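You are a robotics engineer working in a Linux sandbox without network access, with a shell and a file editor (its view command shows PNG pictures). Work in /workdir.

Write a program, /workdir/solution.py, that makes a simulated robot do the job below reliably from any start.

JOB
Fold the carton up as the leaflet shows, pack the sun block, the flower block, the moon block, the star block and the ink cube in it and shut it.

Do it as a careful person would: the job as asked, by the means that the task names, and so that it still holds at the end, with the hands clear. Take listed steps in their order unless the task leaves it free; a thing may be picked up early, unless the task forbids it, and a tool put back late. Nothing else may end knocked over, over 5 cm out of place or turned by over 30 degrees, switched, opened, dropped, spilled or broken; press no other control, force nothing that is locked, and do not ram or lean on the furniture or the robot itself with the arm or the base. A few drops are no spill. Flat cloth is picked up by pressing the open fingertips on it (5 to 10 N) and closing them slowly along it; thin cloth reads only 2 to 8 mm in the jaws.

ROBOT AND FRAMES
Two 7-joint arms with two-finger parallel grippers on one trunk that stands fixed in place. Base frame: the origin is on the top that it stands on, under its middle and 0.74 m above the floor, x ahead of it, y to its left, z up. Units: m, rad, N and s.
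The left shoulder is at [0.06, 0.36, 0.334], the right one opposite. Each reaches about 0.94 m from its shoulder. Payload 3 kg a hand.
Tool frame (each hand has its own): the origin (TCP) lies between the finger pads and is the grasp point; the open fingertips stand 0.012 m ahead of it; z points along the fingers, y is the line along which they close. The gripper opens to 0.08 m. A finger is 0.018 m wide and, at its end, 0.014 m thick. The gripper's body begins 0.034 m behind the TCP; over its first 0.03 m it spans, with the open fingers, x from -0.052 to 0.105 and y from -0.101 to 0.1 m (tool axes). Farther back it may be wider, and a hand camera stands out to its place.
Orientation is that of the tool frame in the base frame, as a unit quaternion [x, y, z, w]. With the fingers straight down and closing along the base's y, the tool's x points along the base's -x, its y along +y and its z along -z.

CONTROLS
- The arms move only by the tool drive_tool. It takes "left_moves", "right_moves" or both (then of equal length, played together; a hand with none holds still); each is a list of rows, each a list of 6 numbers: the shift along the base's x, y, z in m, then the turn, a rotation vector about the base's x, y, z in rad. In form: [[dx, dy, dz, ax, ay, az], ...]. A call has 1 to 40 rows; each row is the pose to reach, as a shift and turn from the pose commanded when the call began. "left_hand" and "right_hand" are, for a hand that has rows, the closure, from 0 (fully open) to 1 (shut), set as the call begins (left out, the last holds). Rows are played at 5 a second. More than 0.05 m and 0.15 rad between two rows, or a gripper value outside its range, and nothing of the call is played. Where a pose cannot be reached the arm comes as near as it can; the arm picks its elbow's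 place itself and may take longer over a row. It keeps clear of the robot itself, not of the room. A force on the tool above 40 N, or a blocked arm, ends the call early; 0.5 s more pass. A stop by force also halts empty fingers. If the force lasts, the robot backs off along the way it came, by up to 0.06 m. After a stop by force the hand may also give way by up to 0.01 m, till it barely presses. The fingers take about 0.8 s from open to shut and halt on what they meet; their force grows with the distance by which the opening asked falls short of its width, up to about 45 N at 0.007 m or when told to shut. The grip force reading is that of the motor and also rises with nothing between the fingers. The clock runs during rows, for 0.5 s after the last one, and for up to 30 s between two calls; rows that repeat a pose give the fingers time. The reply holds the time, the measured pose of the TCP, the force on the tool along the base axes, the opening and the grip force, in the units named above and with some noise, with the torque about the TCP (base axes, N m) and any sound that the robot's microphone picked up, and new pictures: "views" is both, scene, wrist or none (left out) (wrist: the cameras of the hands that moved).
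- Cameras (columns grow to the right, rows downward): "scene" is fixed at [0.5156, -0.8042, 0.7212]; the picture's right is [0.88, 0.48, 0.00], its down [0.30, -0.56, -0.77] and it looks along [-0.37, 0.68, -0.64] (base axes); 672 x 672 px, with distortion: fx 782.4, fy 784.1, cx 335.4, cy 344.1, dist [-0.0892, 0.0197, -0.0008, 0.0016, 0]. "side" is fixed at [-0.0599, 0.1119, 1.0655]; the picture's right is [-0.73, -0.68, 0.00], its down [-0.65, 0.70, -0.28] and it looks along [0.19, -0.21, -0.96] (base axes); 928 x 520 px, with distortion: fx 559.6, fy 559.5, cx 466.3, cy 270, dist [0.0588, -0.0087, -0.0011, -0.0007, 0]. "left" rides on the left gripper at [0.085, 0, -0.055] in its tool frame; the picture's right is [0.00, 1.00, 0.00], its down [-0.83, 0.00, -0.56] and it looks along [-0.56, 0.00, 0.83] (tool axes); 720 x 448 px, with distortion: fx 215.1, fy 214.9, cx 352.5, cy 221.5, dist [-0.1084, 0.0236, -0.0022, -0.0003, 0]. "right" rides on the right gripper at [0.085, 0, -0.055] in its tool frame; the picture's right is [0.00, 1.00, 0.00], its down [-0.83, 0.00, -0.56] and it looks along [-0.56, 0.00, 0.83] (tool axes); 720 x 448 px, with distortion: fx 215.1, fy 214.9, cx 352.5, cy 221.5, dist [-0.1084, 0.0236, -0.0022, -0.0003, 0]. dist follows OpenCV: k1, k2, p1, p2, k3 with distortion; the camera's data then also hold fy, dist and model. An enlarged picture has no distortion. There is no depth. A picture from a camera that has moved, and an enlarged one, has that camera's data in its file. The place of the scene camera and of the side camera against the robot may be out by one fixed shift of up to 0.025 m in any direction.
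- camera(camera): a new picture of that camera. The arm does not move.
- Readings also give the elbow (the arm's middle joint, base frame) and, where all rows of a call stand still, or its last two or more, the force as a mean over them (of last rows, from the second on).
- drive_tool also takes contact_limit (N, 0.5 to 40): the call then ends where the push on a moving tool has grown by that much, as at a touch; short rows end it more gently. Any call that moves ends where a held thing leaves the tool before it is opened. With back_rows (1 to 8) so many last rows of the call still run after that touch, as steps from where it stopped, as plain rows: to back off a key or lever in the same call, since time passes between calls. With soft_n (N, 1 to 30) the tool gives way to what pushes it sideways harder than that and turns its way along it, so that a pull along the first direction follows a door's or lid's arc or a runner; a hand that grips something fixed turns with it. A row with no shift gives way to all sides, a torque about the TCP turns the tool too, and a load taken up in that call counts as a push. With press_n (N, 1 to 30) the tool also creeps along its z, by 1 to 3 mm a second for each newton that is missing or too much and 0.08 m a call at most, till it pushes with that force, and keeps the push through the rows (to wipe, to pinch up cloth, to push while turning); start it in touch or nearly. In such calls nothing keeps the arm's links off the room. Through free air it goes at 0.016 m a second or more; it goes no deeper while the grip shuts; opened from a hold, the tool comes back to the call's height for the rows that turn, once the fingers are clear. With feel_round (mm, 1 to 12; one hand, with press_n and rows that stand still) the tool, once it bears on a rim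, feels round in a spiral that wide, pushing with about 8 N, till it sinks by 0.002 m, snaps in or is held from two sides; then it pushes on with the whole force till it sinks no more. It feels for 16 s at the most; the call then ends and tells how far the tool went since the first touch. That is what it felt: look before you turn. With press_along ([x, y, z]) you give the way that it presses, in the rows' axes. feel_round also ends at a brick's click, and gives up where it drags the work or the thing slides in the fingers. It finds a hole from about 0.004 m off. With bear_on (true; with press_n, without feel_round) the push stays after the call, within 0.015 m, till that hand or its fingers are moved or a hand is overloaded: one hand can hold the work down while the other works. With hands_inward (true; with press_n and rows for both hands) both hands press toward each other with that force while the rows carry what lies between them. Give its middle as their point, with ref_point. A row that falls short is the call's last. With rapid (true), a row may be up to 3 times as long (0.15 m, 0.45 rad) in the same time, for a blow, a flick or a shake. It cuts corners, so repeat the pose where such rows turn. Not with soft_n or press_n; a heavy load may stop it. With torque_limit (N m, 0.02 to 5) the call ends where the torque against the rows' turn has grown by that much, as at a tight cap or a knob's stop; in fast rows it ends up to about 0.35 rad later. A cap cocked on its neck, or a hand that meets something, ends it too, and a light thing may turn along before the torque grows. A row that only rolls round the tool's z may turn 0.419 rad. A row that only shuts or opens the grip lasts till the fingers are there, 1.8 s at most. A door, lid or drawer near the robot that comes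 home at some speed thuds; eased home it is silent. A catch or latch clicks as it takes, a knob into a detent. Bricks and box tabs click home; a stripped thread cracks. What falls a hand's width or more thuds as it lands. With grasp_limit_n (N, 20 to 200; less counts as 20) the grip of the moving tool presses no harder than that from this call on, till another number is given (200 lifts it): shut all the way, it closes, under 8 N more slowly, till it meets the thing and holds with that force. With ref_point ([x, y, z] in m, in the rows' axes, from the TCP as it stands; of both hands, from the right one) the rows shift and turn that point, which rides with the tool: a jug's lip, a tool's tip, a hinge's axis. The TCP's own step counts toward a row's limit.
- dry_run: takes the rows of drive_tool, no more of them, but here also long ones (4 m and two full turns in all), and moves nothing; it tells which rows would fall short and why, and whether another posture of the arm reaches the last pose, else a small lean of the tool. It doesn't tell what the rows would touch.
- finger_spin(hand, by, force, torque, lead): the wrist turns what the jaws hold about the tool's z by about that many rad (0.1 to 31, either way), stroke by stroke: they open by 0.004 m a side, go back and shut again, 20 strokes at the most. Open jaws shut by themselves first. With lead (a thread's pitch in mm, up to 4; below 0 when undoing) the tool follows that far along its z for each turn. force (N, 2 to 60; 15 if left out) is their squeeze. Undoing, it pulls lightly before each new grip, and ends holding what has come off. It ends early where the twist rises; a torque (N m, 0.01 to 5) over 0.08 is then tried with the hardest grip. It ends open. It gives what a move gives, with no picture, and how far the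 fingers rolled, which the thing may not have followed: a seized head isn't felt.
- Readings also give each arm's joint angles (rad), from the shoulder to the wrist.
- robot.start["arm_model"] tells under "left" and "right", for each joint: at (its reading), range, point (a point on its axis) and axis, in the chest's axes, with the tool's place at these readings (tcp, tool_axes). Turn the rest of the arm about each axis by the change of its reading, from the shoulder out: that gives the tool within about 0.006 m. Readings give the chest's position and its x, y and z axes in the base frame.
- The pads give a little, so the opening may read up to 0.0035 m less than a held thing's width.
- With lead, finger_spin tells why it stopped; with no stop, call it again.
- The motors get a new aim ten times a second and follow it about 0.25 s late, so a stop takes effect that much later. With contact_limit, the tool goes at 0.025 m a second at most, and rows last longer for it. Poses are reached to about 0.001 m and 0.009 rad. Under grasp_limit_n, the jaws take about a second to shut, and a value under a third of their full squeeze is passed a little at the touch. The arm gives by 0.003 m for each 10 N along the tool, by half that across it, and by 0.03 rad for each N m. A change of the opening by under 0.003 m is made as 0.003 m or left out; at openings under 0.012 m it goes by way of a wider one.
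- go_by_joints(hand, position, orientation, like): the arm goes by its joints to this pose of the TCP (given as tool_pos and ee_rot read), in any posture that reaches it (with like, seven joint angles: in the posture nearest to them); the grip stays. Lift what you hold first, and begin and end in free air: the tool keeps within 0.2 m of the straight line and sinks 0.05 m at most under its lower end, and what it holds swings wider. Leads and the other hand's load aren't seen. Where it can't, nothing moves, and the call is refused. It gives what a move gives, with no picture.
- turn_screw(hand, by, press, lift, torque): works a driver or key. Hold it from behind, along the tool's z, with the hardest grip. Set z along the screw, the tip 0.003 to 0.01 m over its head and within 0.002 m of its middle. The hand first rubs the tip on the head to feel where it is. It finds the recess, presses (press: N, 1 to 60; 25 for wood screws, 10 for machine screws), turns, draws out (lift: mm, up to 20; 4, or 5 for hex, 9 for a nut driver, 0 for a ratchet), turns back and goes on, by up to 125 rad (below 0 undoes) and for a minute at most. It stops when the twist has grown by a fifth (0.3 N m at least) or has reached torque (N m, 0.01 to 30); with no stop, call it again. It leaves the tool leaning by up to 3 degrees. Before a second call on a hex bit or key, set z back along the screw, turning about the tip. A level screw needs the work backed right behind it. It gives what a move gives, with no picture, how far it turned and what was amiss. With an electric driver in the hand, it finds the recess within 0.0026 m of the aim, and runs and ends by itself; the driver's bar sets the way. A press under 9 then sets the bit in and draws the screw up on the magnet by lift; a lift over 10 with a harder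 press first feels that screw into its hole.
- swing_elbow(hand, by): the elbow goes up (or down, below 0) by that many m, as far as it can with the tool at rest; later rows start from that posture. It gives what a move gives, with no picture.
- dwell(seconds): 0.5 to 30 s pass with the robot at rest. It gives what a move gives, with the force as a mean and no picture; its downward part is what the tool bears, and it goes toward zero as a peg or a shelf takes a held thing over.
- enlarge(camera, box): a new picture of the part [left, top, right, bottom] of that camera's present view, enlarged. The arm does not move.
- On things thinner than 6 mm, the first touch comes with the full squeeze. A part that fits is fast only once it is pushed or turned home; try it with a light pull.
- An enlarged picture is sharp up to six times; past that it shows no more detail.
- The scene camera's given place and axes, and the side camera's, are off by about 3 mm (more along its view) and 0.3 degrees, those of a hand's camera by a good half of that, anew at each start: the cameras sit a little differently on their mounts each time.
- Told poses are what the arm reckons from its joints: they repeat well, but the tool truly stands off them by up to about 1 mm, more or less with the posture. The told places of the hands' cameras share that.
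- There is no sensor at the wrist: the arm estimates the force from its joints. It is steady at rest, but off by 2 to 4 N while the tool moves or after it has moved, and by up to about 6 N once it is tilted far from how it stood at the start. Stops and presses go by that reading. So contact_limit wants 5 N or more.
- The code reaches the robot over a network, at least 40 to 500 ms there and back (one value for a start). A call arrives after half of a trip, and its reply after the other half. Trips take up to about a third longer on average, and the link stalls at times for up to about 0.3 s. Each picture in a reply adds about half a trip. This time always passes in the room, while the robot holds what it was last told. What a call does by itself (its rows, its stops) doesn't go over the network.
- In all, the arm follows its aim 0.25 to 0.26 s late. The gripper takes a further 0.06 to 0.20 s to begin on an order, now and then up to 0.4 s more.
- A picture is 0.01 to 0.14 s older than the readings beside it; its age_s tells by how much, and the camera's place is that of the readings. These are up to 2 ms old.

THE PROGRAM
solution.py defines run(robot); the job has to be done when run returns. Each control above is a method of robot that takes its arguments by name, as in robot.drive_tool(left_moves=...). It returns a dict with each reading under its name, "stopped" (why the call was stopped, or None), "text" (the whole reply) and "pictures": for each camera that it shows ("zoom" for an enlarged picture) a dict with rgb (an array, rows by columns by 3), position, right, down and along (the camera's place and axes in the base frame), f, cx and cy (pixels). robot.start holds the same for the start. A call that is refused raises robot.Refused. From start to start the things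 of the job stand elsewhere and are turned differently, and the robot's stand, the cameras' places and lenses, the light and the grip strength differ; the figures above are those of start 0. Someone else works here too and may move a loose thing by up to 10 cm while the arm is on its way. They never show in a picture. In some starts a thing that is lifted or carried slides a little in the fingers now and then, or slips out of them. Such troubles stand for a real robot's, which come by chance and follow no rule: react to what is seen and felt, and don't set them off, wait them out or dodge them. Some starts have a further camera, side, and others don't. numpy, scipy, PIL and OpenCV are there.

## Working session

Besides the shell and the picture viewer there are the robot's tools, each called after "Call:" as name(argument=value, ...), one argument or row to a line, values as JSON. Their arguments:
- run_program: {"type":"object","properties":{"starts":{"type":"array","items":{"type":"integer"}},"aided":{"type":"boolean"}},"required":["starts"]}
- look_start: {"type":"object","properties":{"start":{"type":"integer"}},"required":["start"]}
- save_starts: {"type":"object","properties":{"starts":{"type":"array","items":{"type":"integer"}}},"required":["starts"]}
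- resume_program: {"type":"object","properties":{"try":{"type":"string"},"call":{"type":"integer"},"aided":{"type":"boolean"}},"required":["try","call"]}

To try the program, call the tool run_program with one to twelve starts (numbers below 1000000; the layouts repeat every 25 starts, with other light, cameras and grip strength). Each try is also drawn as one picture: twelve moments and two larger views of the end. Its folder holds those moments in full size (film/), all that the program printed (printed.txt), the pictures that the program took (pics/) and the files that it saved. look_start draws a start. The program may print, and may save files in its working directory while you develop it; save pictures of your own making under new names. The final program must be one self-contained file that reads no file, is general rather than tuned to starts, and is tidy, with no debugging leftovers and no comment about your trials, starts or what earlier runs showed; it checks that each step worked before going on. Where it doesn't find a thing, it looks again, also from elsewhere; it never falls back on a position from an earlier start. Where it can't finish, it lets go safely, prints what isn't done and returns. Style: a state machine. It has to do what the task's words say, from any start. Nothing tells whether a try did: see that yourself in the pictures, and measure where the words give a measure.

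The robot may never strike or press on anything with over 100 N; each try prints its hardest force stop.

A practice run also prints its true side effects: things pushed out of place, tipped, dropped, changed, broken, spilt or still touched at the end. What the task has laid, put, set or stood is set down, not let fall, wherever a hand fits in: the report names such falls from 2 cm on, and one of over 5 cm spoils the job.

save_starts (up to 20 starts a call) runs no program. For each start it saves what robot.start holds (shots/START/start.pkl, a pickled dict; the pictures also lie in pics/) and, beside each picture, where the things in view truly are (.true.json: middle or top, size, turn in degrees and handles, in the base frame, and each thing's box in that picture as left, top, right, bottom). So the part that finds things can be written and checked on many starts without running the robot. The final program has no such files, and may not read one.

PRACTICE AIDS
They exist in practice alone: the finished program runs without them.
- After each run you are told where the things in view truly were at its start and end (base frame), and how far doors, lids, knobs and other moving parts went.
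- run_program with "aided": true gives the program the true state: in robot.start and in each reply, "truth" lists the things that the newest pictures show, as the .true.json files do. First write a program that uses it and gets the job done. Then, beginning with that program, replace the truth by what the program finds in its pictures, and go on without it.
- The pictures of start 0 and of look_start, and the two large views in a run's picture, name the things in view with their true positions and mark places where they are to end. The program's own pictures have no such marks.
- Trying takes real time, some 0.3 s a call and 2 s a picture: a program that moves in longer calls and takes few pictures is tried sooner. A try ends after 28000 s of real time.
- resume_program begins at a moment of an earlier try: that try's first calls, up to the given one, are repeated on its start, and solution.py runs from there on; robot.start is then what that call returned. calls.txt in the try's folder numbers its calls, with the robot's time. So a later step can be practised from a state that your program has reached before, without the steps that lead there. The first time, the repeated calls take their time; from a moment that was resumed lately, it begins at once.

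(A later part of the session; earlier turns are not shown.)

```bash
cd /workdir; ls; ls dev; wc -l dev/*.py; cat dev/lib0.py
```

```text
__pycache__
chk.py
dev
fk
lg
mk
mont.py
parts.py
pics
r1.py
rect.py
runs
shots
solution.py
start0
tape.py
top.py
truths.py
v
aik.py
box.py
e1.py
e10.py
e11.py
e12.py
e13.py
e14.py
e15.py
e16.py
e17.py
e2.py
e3.py
e4.py
e5.py
e6.py
e7.py
e8.py
e9.py
fake.py
kin.py
lib0.py
replay.py
rob.py
s1.py
s2.py
s3.py
t.py
t1.py
t2.py
t3.py
t4.py
t5.py
   79 dev/aik.py
   10 dev/box.py
   14 dev/e1.py
   27 dev/e10.py
   28 dev/e11.py
   31 dev/e12.py
   28 dev/e13.py
   37 dev/e14.py
   43 dev/e15.py
   10 dev/e16.py
    4 dev/e17.py
   29 dev/e2.py
   25 dev/e3.py
   24 dev/e4.py
   29 dev/e5.py
   19 dev/e6.py
   17 dev/e7.py
   19 dev/e8.py
   19 dev/e9.py
   63 dev/fake.py
  126 dev/kin.py
  114 dev/lib0.py
   41 dev/replay.py
   21 dev/rob.py
   68 dev/s1.py
   28 dev/s2.py
   49 dev/s3.py
   22 dev/t.py
   19 dev/t1.py
    7 dev/t2.py
   12 dev/t3.py
   20 dev/t4.py
   15 dev/t5.py
 1097 total
import numpy as np, cv2, pickle, time
from scipy.spatial.transform import Rotation as Rot
np.set_printoptions(precision=4,suppress=True,linewidth=200)
_log=open('log.txt','w')
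def print(*a):
    _log.write(' '.join(map(str,a))+'\n'); _log.flush()
def unit(v):
    v=np.asarray(v,float); return v/np.linalg.norm(v)
def rot(axis,deg): return Rot.from_rotvec(unit(axis)*np.radians(deg)).as_matrix()
def frame(z,x):
    z=unit(z); x=unit(np.asarray(x,float)-z*(z@x)); return np.c_[x,np.cross(z,x),z]
UP=np.array([0,0,1.])
def down(az,lean=0,lean_az=None):
    "fingers down, camera toward azimuth az; the body leans by lean deg toward azimuth lean_az"
    a=np.radians(az); R=frame([0,0,-1],[np.cos(a),np.sin(a),0])
    if lean:
        b=np.radians(az if lean_az is None else lean_az)
        R=rot([-np.sin(b),np.cos(b),0],lean)@R
    return R
def project(c,P):
    d=np.asarray(P)-np.array(c['position']); z=d@np.array(c['along']); x=d@np.array(c['right'])/z; y=d@np.array(c['down'])/z
    if 'dist' in c:
        k1,k2,p1,p2,k3=c['dist']; r2=x*x+y*y; g=1+k1*r2+k2*r2**2+k3*r2**3
        x,y=x*g+2*p1*x*y+p2*(r2+2*x*x), y*g+p1*(r2+2*y*y)+2*p2*x*y
    return c['cx']+c['f']*x, c['cy']+c.get('fy',c['f'])*y
def _grid(x,y,z,r):
    g=[np.linspace(a+r,b-r,max(1,int(np.ceil((b-a-2*r)/r))+1)) if b-a>2*r else [(a+b)/2] for a,b in (x,y,z)]
    return [[i,j,k,r*1.1] for i in g[0] for j in g[1] for k in g[2]]
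HS=np.array(_grid((-.024,.024),(-.102,.102),(-.1,-.034),.016)+_grid((-.054,-.022),(-.02,.02),(-.09,-.04),.015)+[[.085,0,-.055,.022],[.055,0,-.085,.012]]+[[0,0,z,.046] for z in (-.13,-.16,-.19,-.22,-.25)])
def hand_gap(a,b):
    A=a[0]+HS[:,:3]@a[1].T; B=b[0]+HS[:,:3]@b[1].T
    return (np.linalg.norm(A[:,None]-B[None],axis=2)-HS[:,3,None]-HS[None,:,3]).min()
class Bot:
    def __init__(s,robot):
        s.r=robot; s.last=robot.start; s.cmd={}; s.T={}; s.pics=dict(robot.start.get('pictures',{})); s.note(robot.start); s.n=0
        for h in ('left','right'): s.sync(h)
    def note(s,o):
        if 'left_tool_pos' in o: s.last=o
        for t in o.get('truth',[]) or []: s.T[t['name']]=t
        if o.get('pictures'): s.fresh=[t['name'] for t in o.get('truth',[])]
        s.pics.update(o.get('pictures',{}) or {})
    def pose(s,h): return np.array(s.last[h+'_tool_pos']),Rot.from_quat(s.last[h+'_ee_rot']).as_matrix()
    def force(s,h): return np.array(s.last[h+'_wrist_force'])
    def sync(s,h): s.cmd[h]=s.pose(h)
    def show(s,tag='',hs=('left','right')):
        o=s.last
        print(f"[{tag}] #{getattr(s.r,'_n',0)} t={o['t']}", 'STOP '+str(o['stopped'])[:110] if o['stopped'] else '')
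        for h in hs:
            p,R=s.pose(h); cp,cR=s.cmd[h]
            f=lambda a,n=1:' '.join(f'{x:.{n}f}' for x in a)
            print(f"   {h[0]} p={f(p*1000,0)} e={f((p-cp)*1000)} F={f(o[h+'_wrist_force'],0)} op={o[h+'_opening']*1000:.0f}"+(f" q={f(o[h+'_joint angles'])}" if "out of" in o["text"] else ''))
        ex=[l for l in o['text'].split('\n') if not l.startswith(('t:','left_','right_','chest','pictures','stopped','left joints allow','stops so far','right joints allow'))]
        if ex: print('   ',ex)
    def go(s,left=None,right=None,step=0.03,turn=0.13,hold=0,grip=None,tag='',**kw):
        ways={h:(w if isinstance(w,list) else [w]) for h,w in (('left',left),('right',right)) if w is not None}
        m=max(len(w) for w in ways.values())
        for h in ways: ways[h]=[s.cmd[h]]+ways[h]+[ways[h][-1]]*(m-len(ways[h]))
        path={h:[] for h in ways}
        for i in range(m):
            n=1
            for h,w in ways.items():
                n=max(n,np.linalg.norm(w[i+1][0]-w[i][0])/step,Rot.from_matrix(w[i+1][1]@w[i][1].T).magnitude()/turn)
            n=int(np.ceil(n-1e-6))
            for h,w in ways.items():
                rv=Rot.from_matrix(w[i+1][1]@w[i][1].T).as_rotvec()
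                for k in range(1,n+1):
                    path[h].append((w[i][0]+(w[i+1][0]-w[i][0])*k/n,Rot.from_rotvec(rv*k/n).as_matrix()@w[i][1]))
        for h in path: path[h]+=[path[h][-1]]*hold
        N=len(next(iter(path.values())))
        gaps=[hand_gap(*[path[h][i] if h in path else s.cmd[h] for h in ('left','right')]) for i in range(N)]
        if min(gaps)<0.015: print('   hand gap',round(min(gaps)*1000),'at row',int(np.argmin(gaps)),'of',N)
        if min(gaps)<0.001 and not getattr(s,'daring',0): s.cam('scene'); raise SystemExit
        for a in range(0,N,40):
            args=dict(kw)
            if a+40<N: args.pop('views',None)
            for h in path:
                p0,R0=s.cmd[h]
                args[h+'_moves']=[[*map(float,p-p0),*map(float,Rot.from_matrix(R@R0.T).as_rotvec())] for p,R in path[h][a:a+40]]
                if grip and h in grip: args[h+'_hand']=float(grip[h])
            o=s.r.drive_tool(**args); s.note(o); s.n+=1
            for h in path: s.cmd[h]=path[h][a:a+40][-1]
            if 'out of reach' in o['text']:
                s.show(tag,list(path)); s.cam('scene'); raise SystemExit
            if o['stopped'] or 'press_n' in kw or 'soft_n' in kw:
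                if o['stopped']: s.show(tag,list(path))
                for h in path: s.sync(h)
                if o['stopped']:
                    if 'passed its limit at' in o['stopped'] and 'contact_limit' not in kw: s.cam('scene'); raise SystemExit
                    return o
        s.show(tag,('left','right') if getattr(s,'both',0) else list(path))
        return o
    def by(s,h,d,**kw):
        p,R=s.cmd[h]; return s.go(**{h:(p+np.array(d,float),R)},**kw)
    def joints(s,h,p,R,like=None):
        kw={} if like is None else {'like':[float(x) for x in like]}
        o=s.r.go_by_joints(hand=h,position=[float(x) for x in p],orientation=[float(x) for x in Rot.from_matrix(R).as_quat()],**kw); s.note(o); s.cmd[h]=(np.array(p,float),R); s.show('joints')
    def cam(s,c):
        o=s.r.camera(camera=c); s.note(o); return o['pictures'][c]
    def zoom(s,cam,p,w):
        c=s.pics[cam]; u,v=project(c,p); r=w*c['f']/((np.array(p)-c['position'])@c['along'])
        H,W=c['rgb'].shape[:2]
        box=[int(max(0,u-r*W/H)),int(max(0,v-r)),int(min(W,u+r*W/H)),int(min(H,v+r))]
        o=s.r.enlarge(camera=cam,box=box); s.note(o); s.fresh=[t['name'] for t in o.get('truth',[])]; return o['pictures']['zoom']
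    def carton(s):
        c=s.T['carton']; print('   carton',c['centre'],c['yaw'],c['tilt'],{''.join(w[0] for w in n[7:].split()):t['now'] for n,t in s.T.items() if n.startswith('carton ') and abs(t.get('now',0))>0.5 and n in s.fresh})
        o=np.array(c['centre']); o[2]=0; return o,rot(UP,c['yaw'])
TIP=0.0131
class Box:
    def __init__(s,x,y,yaw): s.o=np.array([x,y,0.]); s.yaw=yaw; s.C=rot(UP,yaw)
    def W(s,u,v,z): return s.o+s.C@np.array([u,v,z])*0.001
    def pose(s,uvz,az,pt=(0,0),lean=0,lean_az=None):
        "tool point pt (x,y in mm at the fingertips) at uvz; azimuths in the carton frame"
        R=down(s.yaw+az,lean,None if lean_az is None else s.yaw+lean_az)
        return (s.W(*uvz)-R@np.array([pt[0]*0.001,pt[1]*0.001,TIP]),R)
```

```bash
cd /workdir; cat dev/s1.py dev/s2.py dev/s3.py dev/e17.py; cat mk fk lg
```

```text
HAND={1:'left',-1:'right'}
class X: pass
def rep(x,cam='right'): x.b.note(x.r.enlarge(camera=cam,box=[60,40,660,413])); x.b.carton()
def sides(x):
    b=x.b; robot=x.r; dz=x.dz={1:0,-1:0}
    x.B=Box(0.2443,-0.093,-165)
    def P(s,u,z,lean=0,v=20): return x.B.pose((s*u,v,z+dz[s]),0,(-s*9.5,0),lean,0 if s>0 else 180)
    b.go(left=[P(1,136,100)],right=[(np.array([0.5,-0.05,0.38]),down(200)),P(-1,136,300)],grip={'left':0.4,'right':0.4})
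    def both(seq,**kw): return b.go(left=[P(1,*a) for a in seq],right=[P(-1,*a) for a in seq],hold=1,**kw)
    both([(136,6)])
    both([(136,-2)],step=0.002,tag='touch')
    for s,h in HAND.items(): dz[s]=(b.pose(h)[0][2]-TIP)*1000
    both([(136,0.3,-3),(132,0.3,-3),(130,0,-3),(128,-0.3,-3),(128,6,-3)],step=0.003,tag='edge')
    x.B=Box(0.24,-0.135,180)
    both([(128,6,-3)],step=0.01,turn=0.05,tag='carried')
    def gap(): return (b.pose('right')[0][0]-b.pose('left')[0][0])*1000
    both([(128,13,-3)],step=0.003); g0=gap()
    for u in (124,122,120,118,116.5):
        both([(u,13,-3)],step=0.002,tag=f'sq {u}'); print('shrunk',g0-gap())
        if g0-gap()>2.5: break
    def dig(t,pre,lean=-3):
        t=np.radians(t); r=48.5-pre; return (81.8+r*np.cos(t)+0.7*np.sin(t),1.5+r*np.sin(t)-0.7*np.cos(t),lean)
    both([dig(20,7),dig(25,6.5),dig(30,6),dig(35,6),dig(42,6)],step=0.003,tag='42')
    both([dig(35,5),dig(28,3),dig(22,0),dig(20,-5),(134,4,0),(127.5,6,0)],step=0.005,tag='seat')
    def arc(t,pre,lean=0):
        t=np.radians(t); return (81.8+48.5*np.cos(t)+1.5*np.sin(t)-pre, min(39,48.5*np.sin(t)-10),lean)
    def over(t,r=38):
        a=np.radians(t); k=(t-90)/60
        return (81.8+r*np.cos(a)+1.5*np.sin(a),1.5+r*np.sin(a)-1.5*np.cos(a),15*min(1,k*1.2))
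    def one(s,seq,**kw): return b.go(**{HAND[s]:[P(s,*a) for a in seq]},hold=1,**kw)
    for s in (-1,1):
        one(s,[arc(25,3),arc(30,4),arc(38,4),arc(45,3)]+[arc(t,2) for t in (55,65,75,90)],step=0.005,tag='90')
        one(s,[over(t) for t in (105,115,125,133,141)],step=0.007,tag='over'); rep(x)
        robot.dwell(seconds=10)
        one(s,[over(t) for t in (125,115,105,95)]+[(96,39,0)],step=0.01,tag='off')
        if s<0: one(s,[(96,20,10),(96,9,18),(84.8,9,18)],step=0.007,tag='low stop')
        rep(x)
    b.go(left=P(1,100,80),right=P(-1,100,80,10),tag='up'); rep(x)
FING=np.array([[sx*w,sy*t,TIP-h] for sx in (1,-1) for sy in (1,-1) for h,w,t in ((0.0005,0.0093,0.013),(0.016,0.0095,0.014),(0.021,0.01,0.018),(0.026,0.0103,0.022),(0.031,0.0107,0.0255))])
def ear_pose(x,s,e,phi,r=40,z=20,off=0,up=0):
    B=x.B; a=np.radians(phi); d=np.array([-s*np.sin(a),e*np.cos(a),0]); n=np.array([s*np.cos(a),e*np.sin(a),0])
    az=e*s*(phi if s>0 else min(phi,70 if e<0 else 50))
    along=np.interp(phi,[0,45,90],[(12,6,0),(23,17,10)][e>0]) if s>0 else 0
    L=4*n-along*d
    R=down(B.yaw+az,np.linalg.norm(L),B.yaw+np.degrees(np.arctan2(L[1],L[0])))
    Q=FING@R.T@B.C*1000; zt=z-Q[:,2].min(); Q[:,2]+=zt
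    k=Q[Q[:,2]<50]; w=np.exp(-(k@n)/1.5); c=(k*w[:,None]).sum(0)/w.sum()
    p=np.array([s*82,e*68,0])+(r-c@d)*d+(1.5+off-(k@n).min())*n
    return B.W(p[0],p[1],zt+up),R
def hold_wall(x,s,v,az,z=32):
    b=x.b; h=HAND[s]
    b.go(**{h:[x.B.pose((s*84,v,80),az)]},grip={h:0.55})
    b.go(**{h:[x.B.pose((s*84,v,z),az)]},step=0.015)
    b.go(**{h:[x.B.pose((s*82,v,z),az)]},grip={h:1},hold=4)
    b.go(**{h:[x.B.pose((s*82,v,z-2),az)]},hold=1,tag='held')
def free_wall(x,s):
    b=x.b; h=HAND[s]
    b.by(h,[0,0,0.002],grip={h:0.6},hold=3); b.by(h,[0,0,0.05])
def ear(x,s,e,top=156,log=False,off=14):
    b=x.b; h=HAND[-e]
    def E(phi,**k): return ear_pose(x,s,e,phi,**k)
    b.go(**{h:[E(0,off=off,up=42)]},grip={h:1})
    b.go(**{h:[E(0,off=off)]},step=0.015)
    for a,c in ((0,45),(45,90),(90,125),(125,top)) if log else ((0,top),):
        b.go(**{h:[E(p) for p in np.linspace(a,c,2+int(c-a)//12)]},step=0.01,hold=1,tag=f'ear {c}'); rep(x,h)
    x.r.dwell(seconds=10)
    if log: b.go(**{h:[E(p) for p in np.linspace(top-10,120,3)]},step=0.012,hold=1,tag='ear 120'); rep(x,h)
    b.go(**{h:[E(p) for p in np.linspace(120 if log else top-10,80,6)]+[E(75,off=4),E(75,off=4,up=42)]},step=0.012,hold=1,tag='ear off'); rep(x,h)
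def press(x,h,uv,az,n=6):
    b=x.b
    b.go(**{h:[x.B.pose((*uv,62),az)]},grip={h:0})
    b.go(**{h:[x.B.pose((*uv,8),az)]},step=0.02)
    b.go(**{h:[x.B.pose((*uv,3-n),az)]},step=0.002,hold=1,tag='press')
def shift(x):
    b=x.b; B=x.B
    W=lambda p,az:(np.array(p),down(az))
    b.go(right=[W((0.42,-0.16,0.12),200)])
    b.go(left=[W((0.2,-0.08,0.1),170),W((0.28,0.04,0.12),140),W((0.42,0.27,0.2),120)],grip={'left':0})
    b.go(right=[W((0.3,0,0.1),240),W((0.18,0.085,0.08),270)],grip={'right':0})
    b.go(right=[W((0.18,0.085,0.016),270)],step=0.02)
    b.go(right=[W((0.18,0.165,0.016),270)],step=0.008,tag='tray'); b.go(right=[W((0.18,0.155,0.016),270),W((0.19,0.13,0.1),270)],views='wrist')
    hold_wall(x,-1,20,90)
    x.B=Box(0.275,-0.02,180)
    b.go(right=x.B.pose((-82,20,33),90),step=0.01,hold=1,tag='shifted'); rep(x)
    free_wall(x,-1)
def ears(x):
    b=x.b; B=x.B
    press(x,'right',(-35,155),90)
    ear(x,-1,-1,log=True)
    ear(x,1,-1,log=True)
    b.go(right=B.pose((-35,155,62),90))
    press(x,'left',(-28,-155),-90)
    ear(x,-1,1)
    ear(x,1,1,off=26)
    b.go(right=[*[B.pose((u,50,z),170,(0,0),15,270) for u,z in ((116,64),(116,38),(91,38),(104,38),(104,64))]],step=0.012,tag='near wall'); rep(x)
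    b.go(left=B.pose((-40,-170,62),-90))
def front1(x):
    b=x.b; B=x.B
    def G(z,u=-82): return B.pose((u,42,z),90,(0,0),20,90)
    b.go(right=[B.pose((0,42,70),120,(0,0),10,270),G(66,-86)],grip={'right':0.55})
    b.go(right=[G(32,-86)],step=0.015); b.go(right=[G(32)],grip={'right':1},hold=4)
    L=103.6; B=x.B=Box(0.262,-0.03,180)
    def F(th,pre,lam,h=12):
        t=np.radians(th); l=np.radians(lam)
        return B.pose((-55,-72.4-L*np.cos(t)-1.5*np.sin(t)+h*np.sin(l)+pre,1.5+L*np.sin(t)-h*np.cos(l)),-90,(-9.5,0),lam,-90)
    b.go(left=F(9,-14,15),right=G(46),grip={'left':1},step=0.01,hold=1,tag='lifted'); rep(x,'left')
    b.go(left=F(9,3.5,15),step=0.003,hold=1,tag='seat'); rep(x,'left')
    b.go(left=[F(13,4,15),F(18,4,15)],right=[G(38),G(29.5)],step=0.003,hold=1,tag='18'); rep(x,'left')
    b.go(left=[F(t,3,15) for t in (25,32,40)],step=0.006,hold=1,tag='40'); rep(x,'left')
    b.both=1
    for a in ((50,2,12),(60,2,8),(70,1,5),(75,1,4),(80,1,3),(85,1,3),(90,0,3)):
        b.go(left=F(*a),step=0.006,hold=1,tag=str(a[0])); print(b.last['right_ft_torque'])
        if a[0] in (70,80,90): rep(x,'left')
    def T(ps,r=42):
        a=np.radians(ps); return B.pose((-45,-72.4+r*np.sin(a)-1.5*np.cos(a),50+r*np.cos(a)+1.5*np.sin(a)),-90,(-9.5,0),3+ps/6,-90)
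    for ps in (15,30,60,90):
        b.go(left=[T(ps-10),T(ps)],step=0.006,hold=1,tag=f'top {ps}'); rep(x,'left')
    x.r.dwell(seconds=5)
    b.go(left=[T(p) for p in (70,50,30,10)]+[F(t,-3,10) for t in (80,65,50)],step=0.012,hold=1,tag='off'); rep(x,'left')
def front2(x):
    b=x.b; B=x.B=Box(0.265,-0.07,180); b.both=0
    def Q(v,z,y,lam,u=10): return B.pose((u,v,z),0,(0,y),lam,-90)
    sg=np.sign((down(B.yaw)@[0,1,0])@(B.C@[0,1,0]))
    w=46
    b.go(left=[Q(-125,85,sg*(w/2+14),6)],right=B.pose((-82,44,31.5),90,(0,0),26,90),grip={'left':1-w/80}); rep(x,'left')
    def T(ps,r=42):
        a=np.radians(ps); return Q(-72.4+r*np.sin(a)-1.5*np.cos(a),50+r*np.cos(a)+1.5*np.sin(a),sg*(w/2+14),12)
    b.go(left=[Q(-108,78,sg*(w/2+14),12),Q(-85,87,sg*(w/2+14),12)]+[T(p) for p in (15,30,45,60,75)],step=0.008,hold=1,tag='75'); rep(x,'left')
    b.go(left=[Q(-31,54,sg*w/2,12),Q(-30,44,sg*w/2,12)],step=0.005,hold=1,tag='in'); rep(x,'left')
    b.go(left=[Q(-29.5,30,sg*w/2,12)],step=0.005,hold=1,tag='down'); rep(x,'left')
    b.go(right=B.pose((-82,44,33),90,(0,0),26,90),grip={'right':0.6},hold=3)
    b.go(right=[B.pose((-82,60,66),90,(0,0),26,90),B.pose((-82,130,80),90,(0,0),10,90)])
    for w,z in ((36,25),(28,21),(20,18),(13,16)):
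        b.go(left=Q(-74.4,z,-sg*w/2,0),grip={'left':1-w/80},step=0.005,hold=2,tag=f'w {w}'); rep(x,'left')
    b.go(left=Q(-74.4,16,-sg*4.5,0),grip={'left':1},hold=4,tag='shut'); rep(x,'left')
    b.go(left=Q(-69,16,0,0),grip={'left':0.6},hold=3); b.go(left=Q(-69,80,0,0),tag='free'); rep(x,'left')
def front3(x):
    b=x.b; B=x.B
    for z in (56,51,49,47,45):
        b.go(left=B.pose((0,-68,z),0),grip={'left':1},step=0.01 if z>55 else 0.002,hold=3,tag=f'top {z}')
        if z<50: rep(x,'left')
    b.go(left=B.pose((0,-68,70),0)); rep(x,'left')
    b.go(left=[B.pose((0,-30,90),-45),B.pose((0,10,90),-90)]); b.go(left=B.pose((0,-10,110),-90,(0,0),35,90)) if 0 else 0
    b.go(right=[B.pose((-20,100,120),90)],left=[B.pose((-60,-160,150),-90)]); b.cam('right')
    b.zoom('right',B.W(0,-64,5),0.06)
def run(robot):
    x=X(); x.r=robot; b=x.b=Bot(robot)
    sides(x); shift(x); ears(x); front1(x); front2(x); front3(x)
    b.cam('scene')
#!/bin/bash
# mk exp [run call]
cd /workdir
if [ -n "$2" ]; then R="('$(ls -d /workdir/runs/$2*)/tape.pkl',$3)"; else R=None; fi
(cat dev/lib0.py dev/s[0-9].py dev/$1.py; echo "_RESUME=$R"; cat dev/replay.py) > solution.py
python3 -m py_compile solution.py && echo ok $R
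#!/bin/bash
cd /workdir; ./mk $1 $2 $3 >/dev/null && python3 dev/fake.py 034 $4
#!/bin/bash
date; f=$(ls -td /workdir/runs/*|head -1); echo $f
if grep -q '=== live' $f/log.txt; then sed -n '/=== live/,$p' $f/log.txt; else cat $f/log.txt; fi | awk '/^\[\] #[0-9]+ t=[0-9.]+ $/{skip=1;next} /^   [lr] p=/{if(skip&&$0!~/q=/)next; printf " %s",$0;next} {skip=0; printf "\n%s",$0}' | sed 's/   */ /g' | cut -c1-260 | tail -${1:-200}
```

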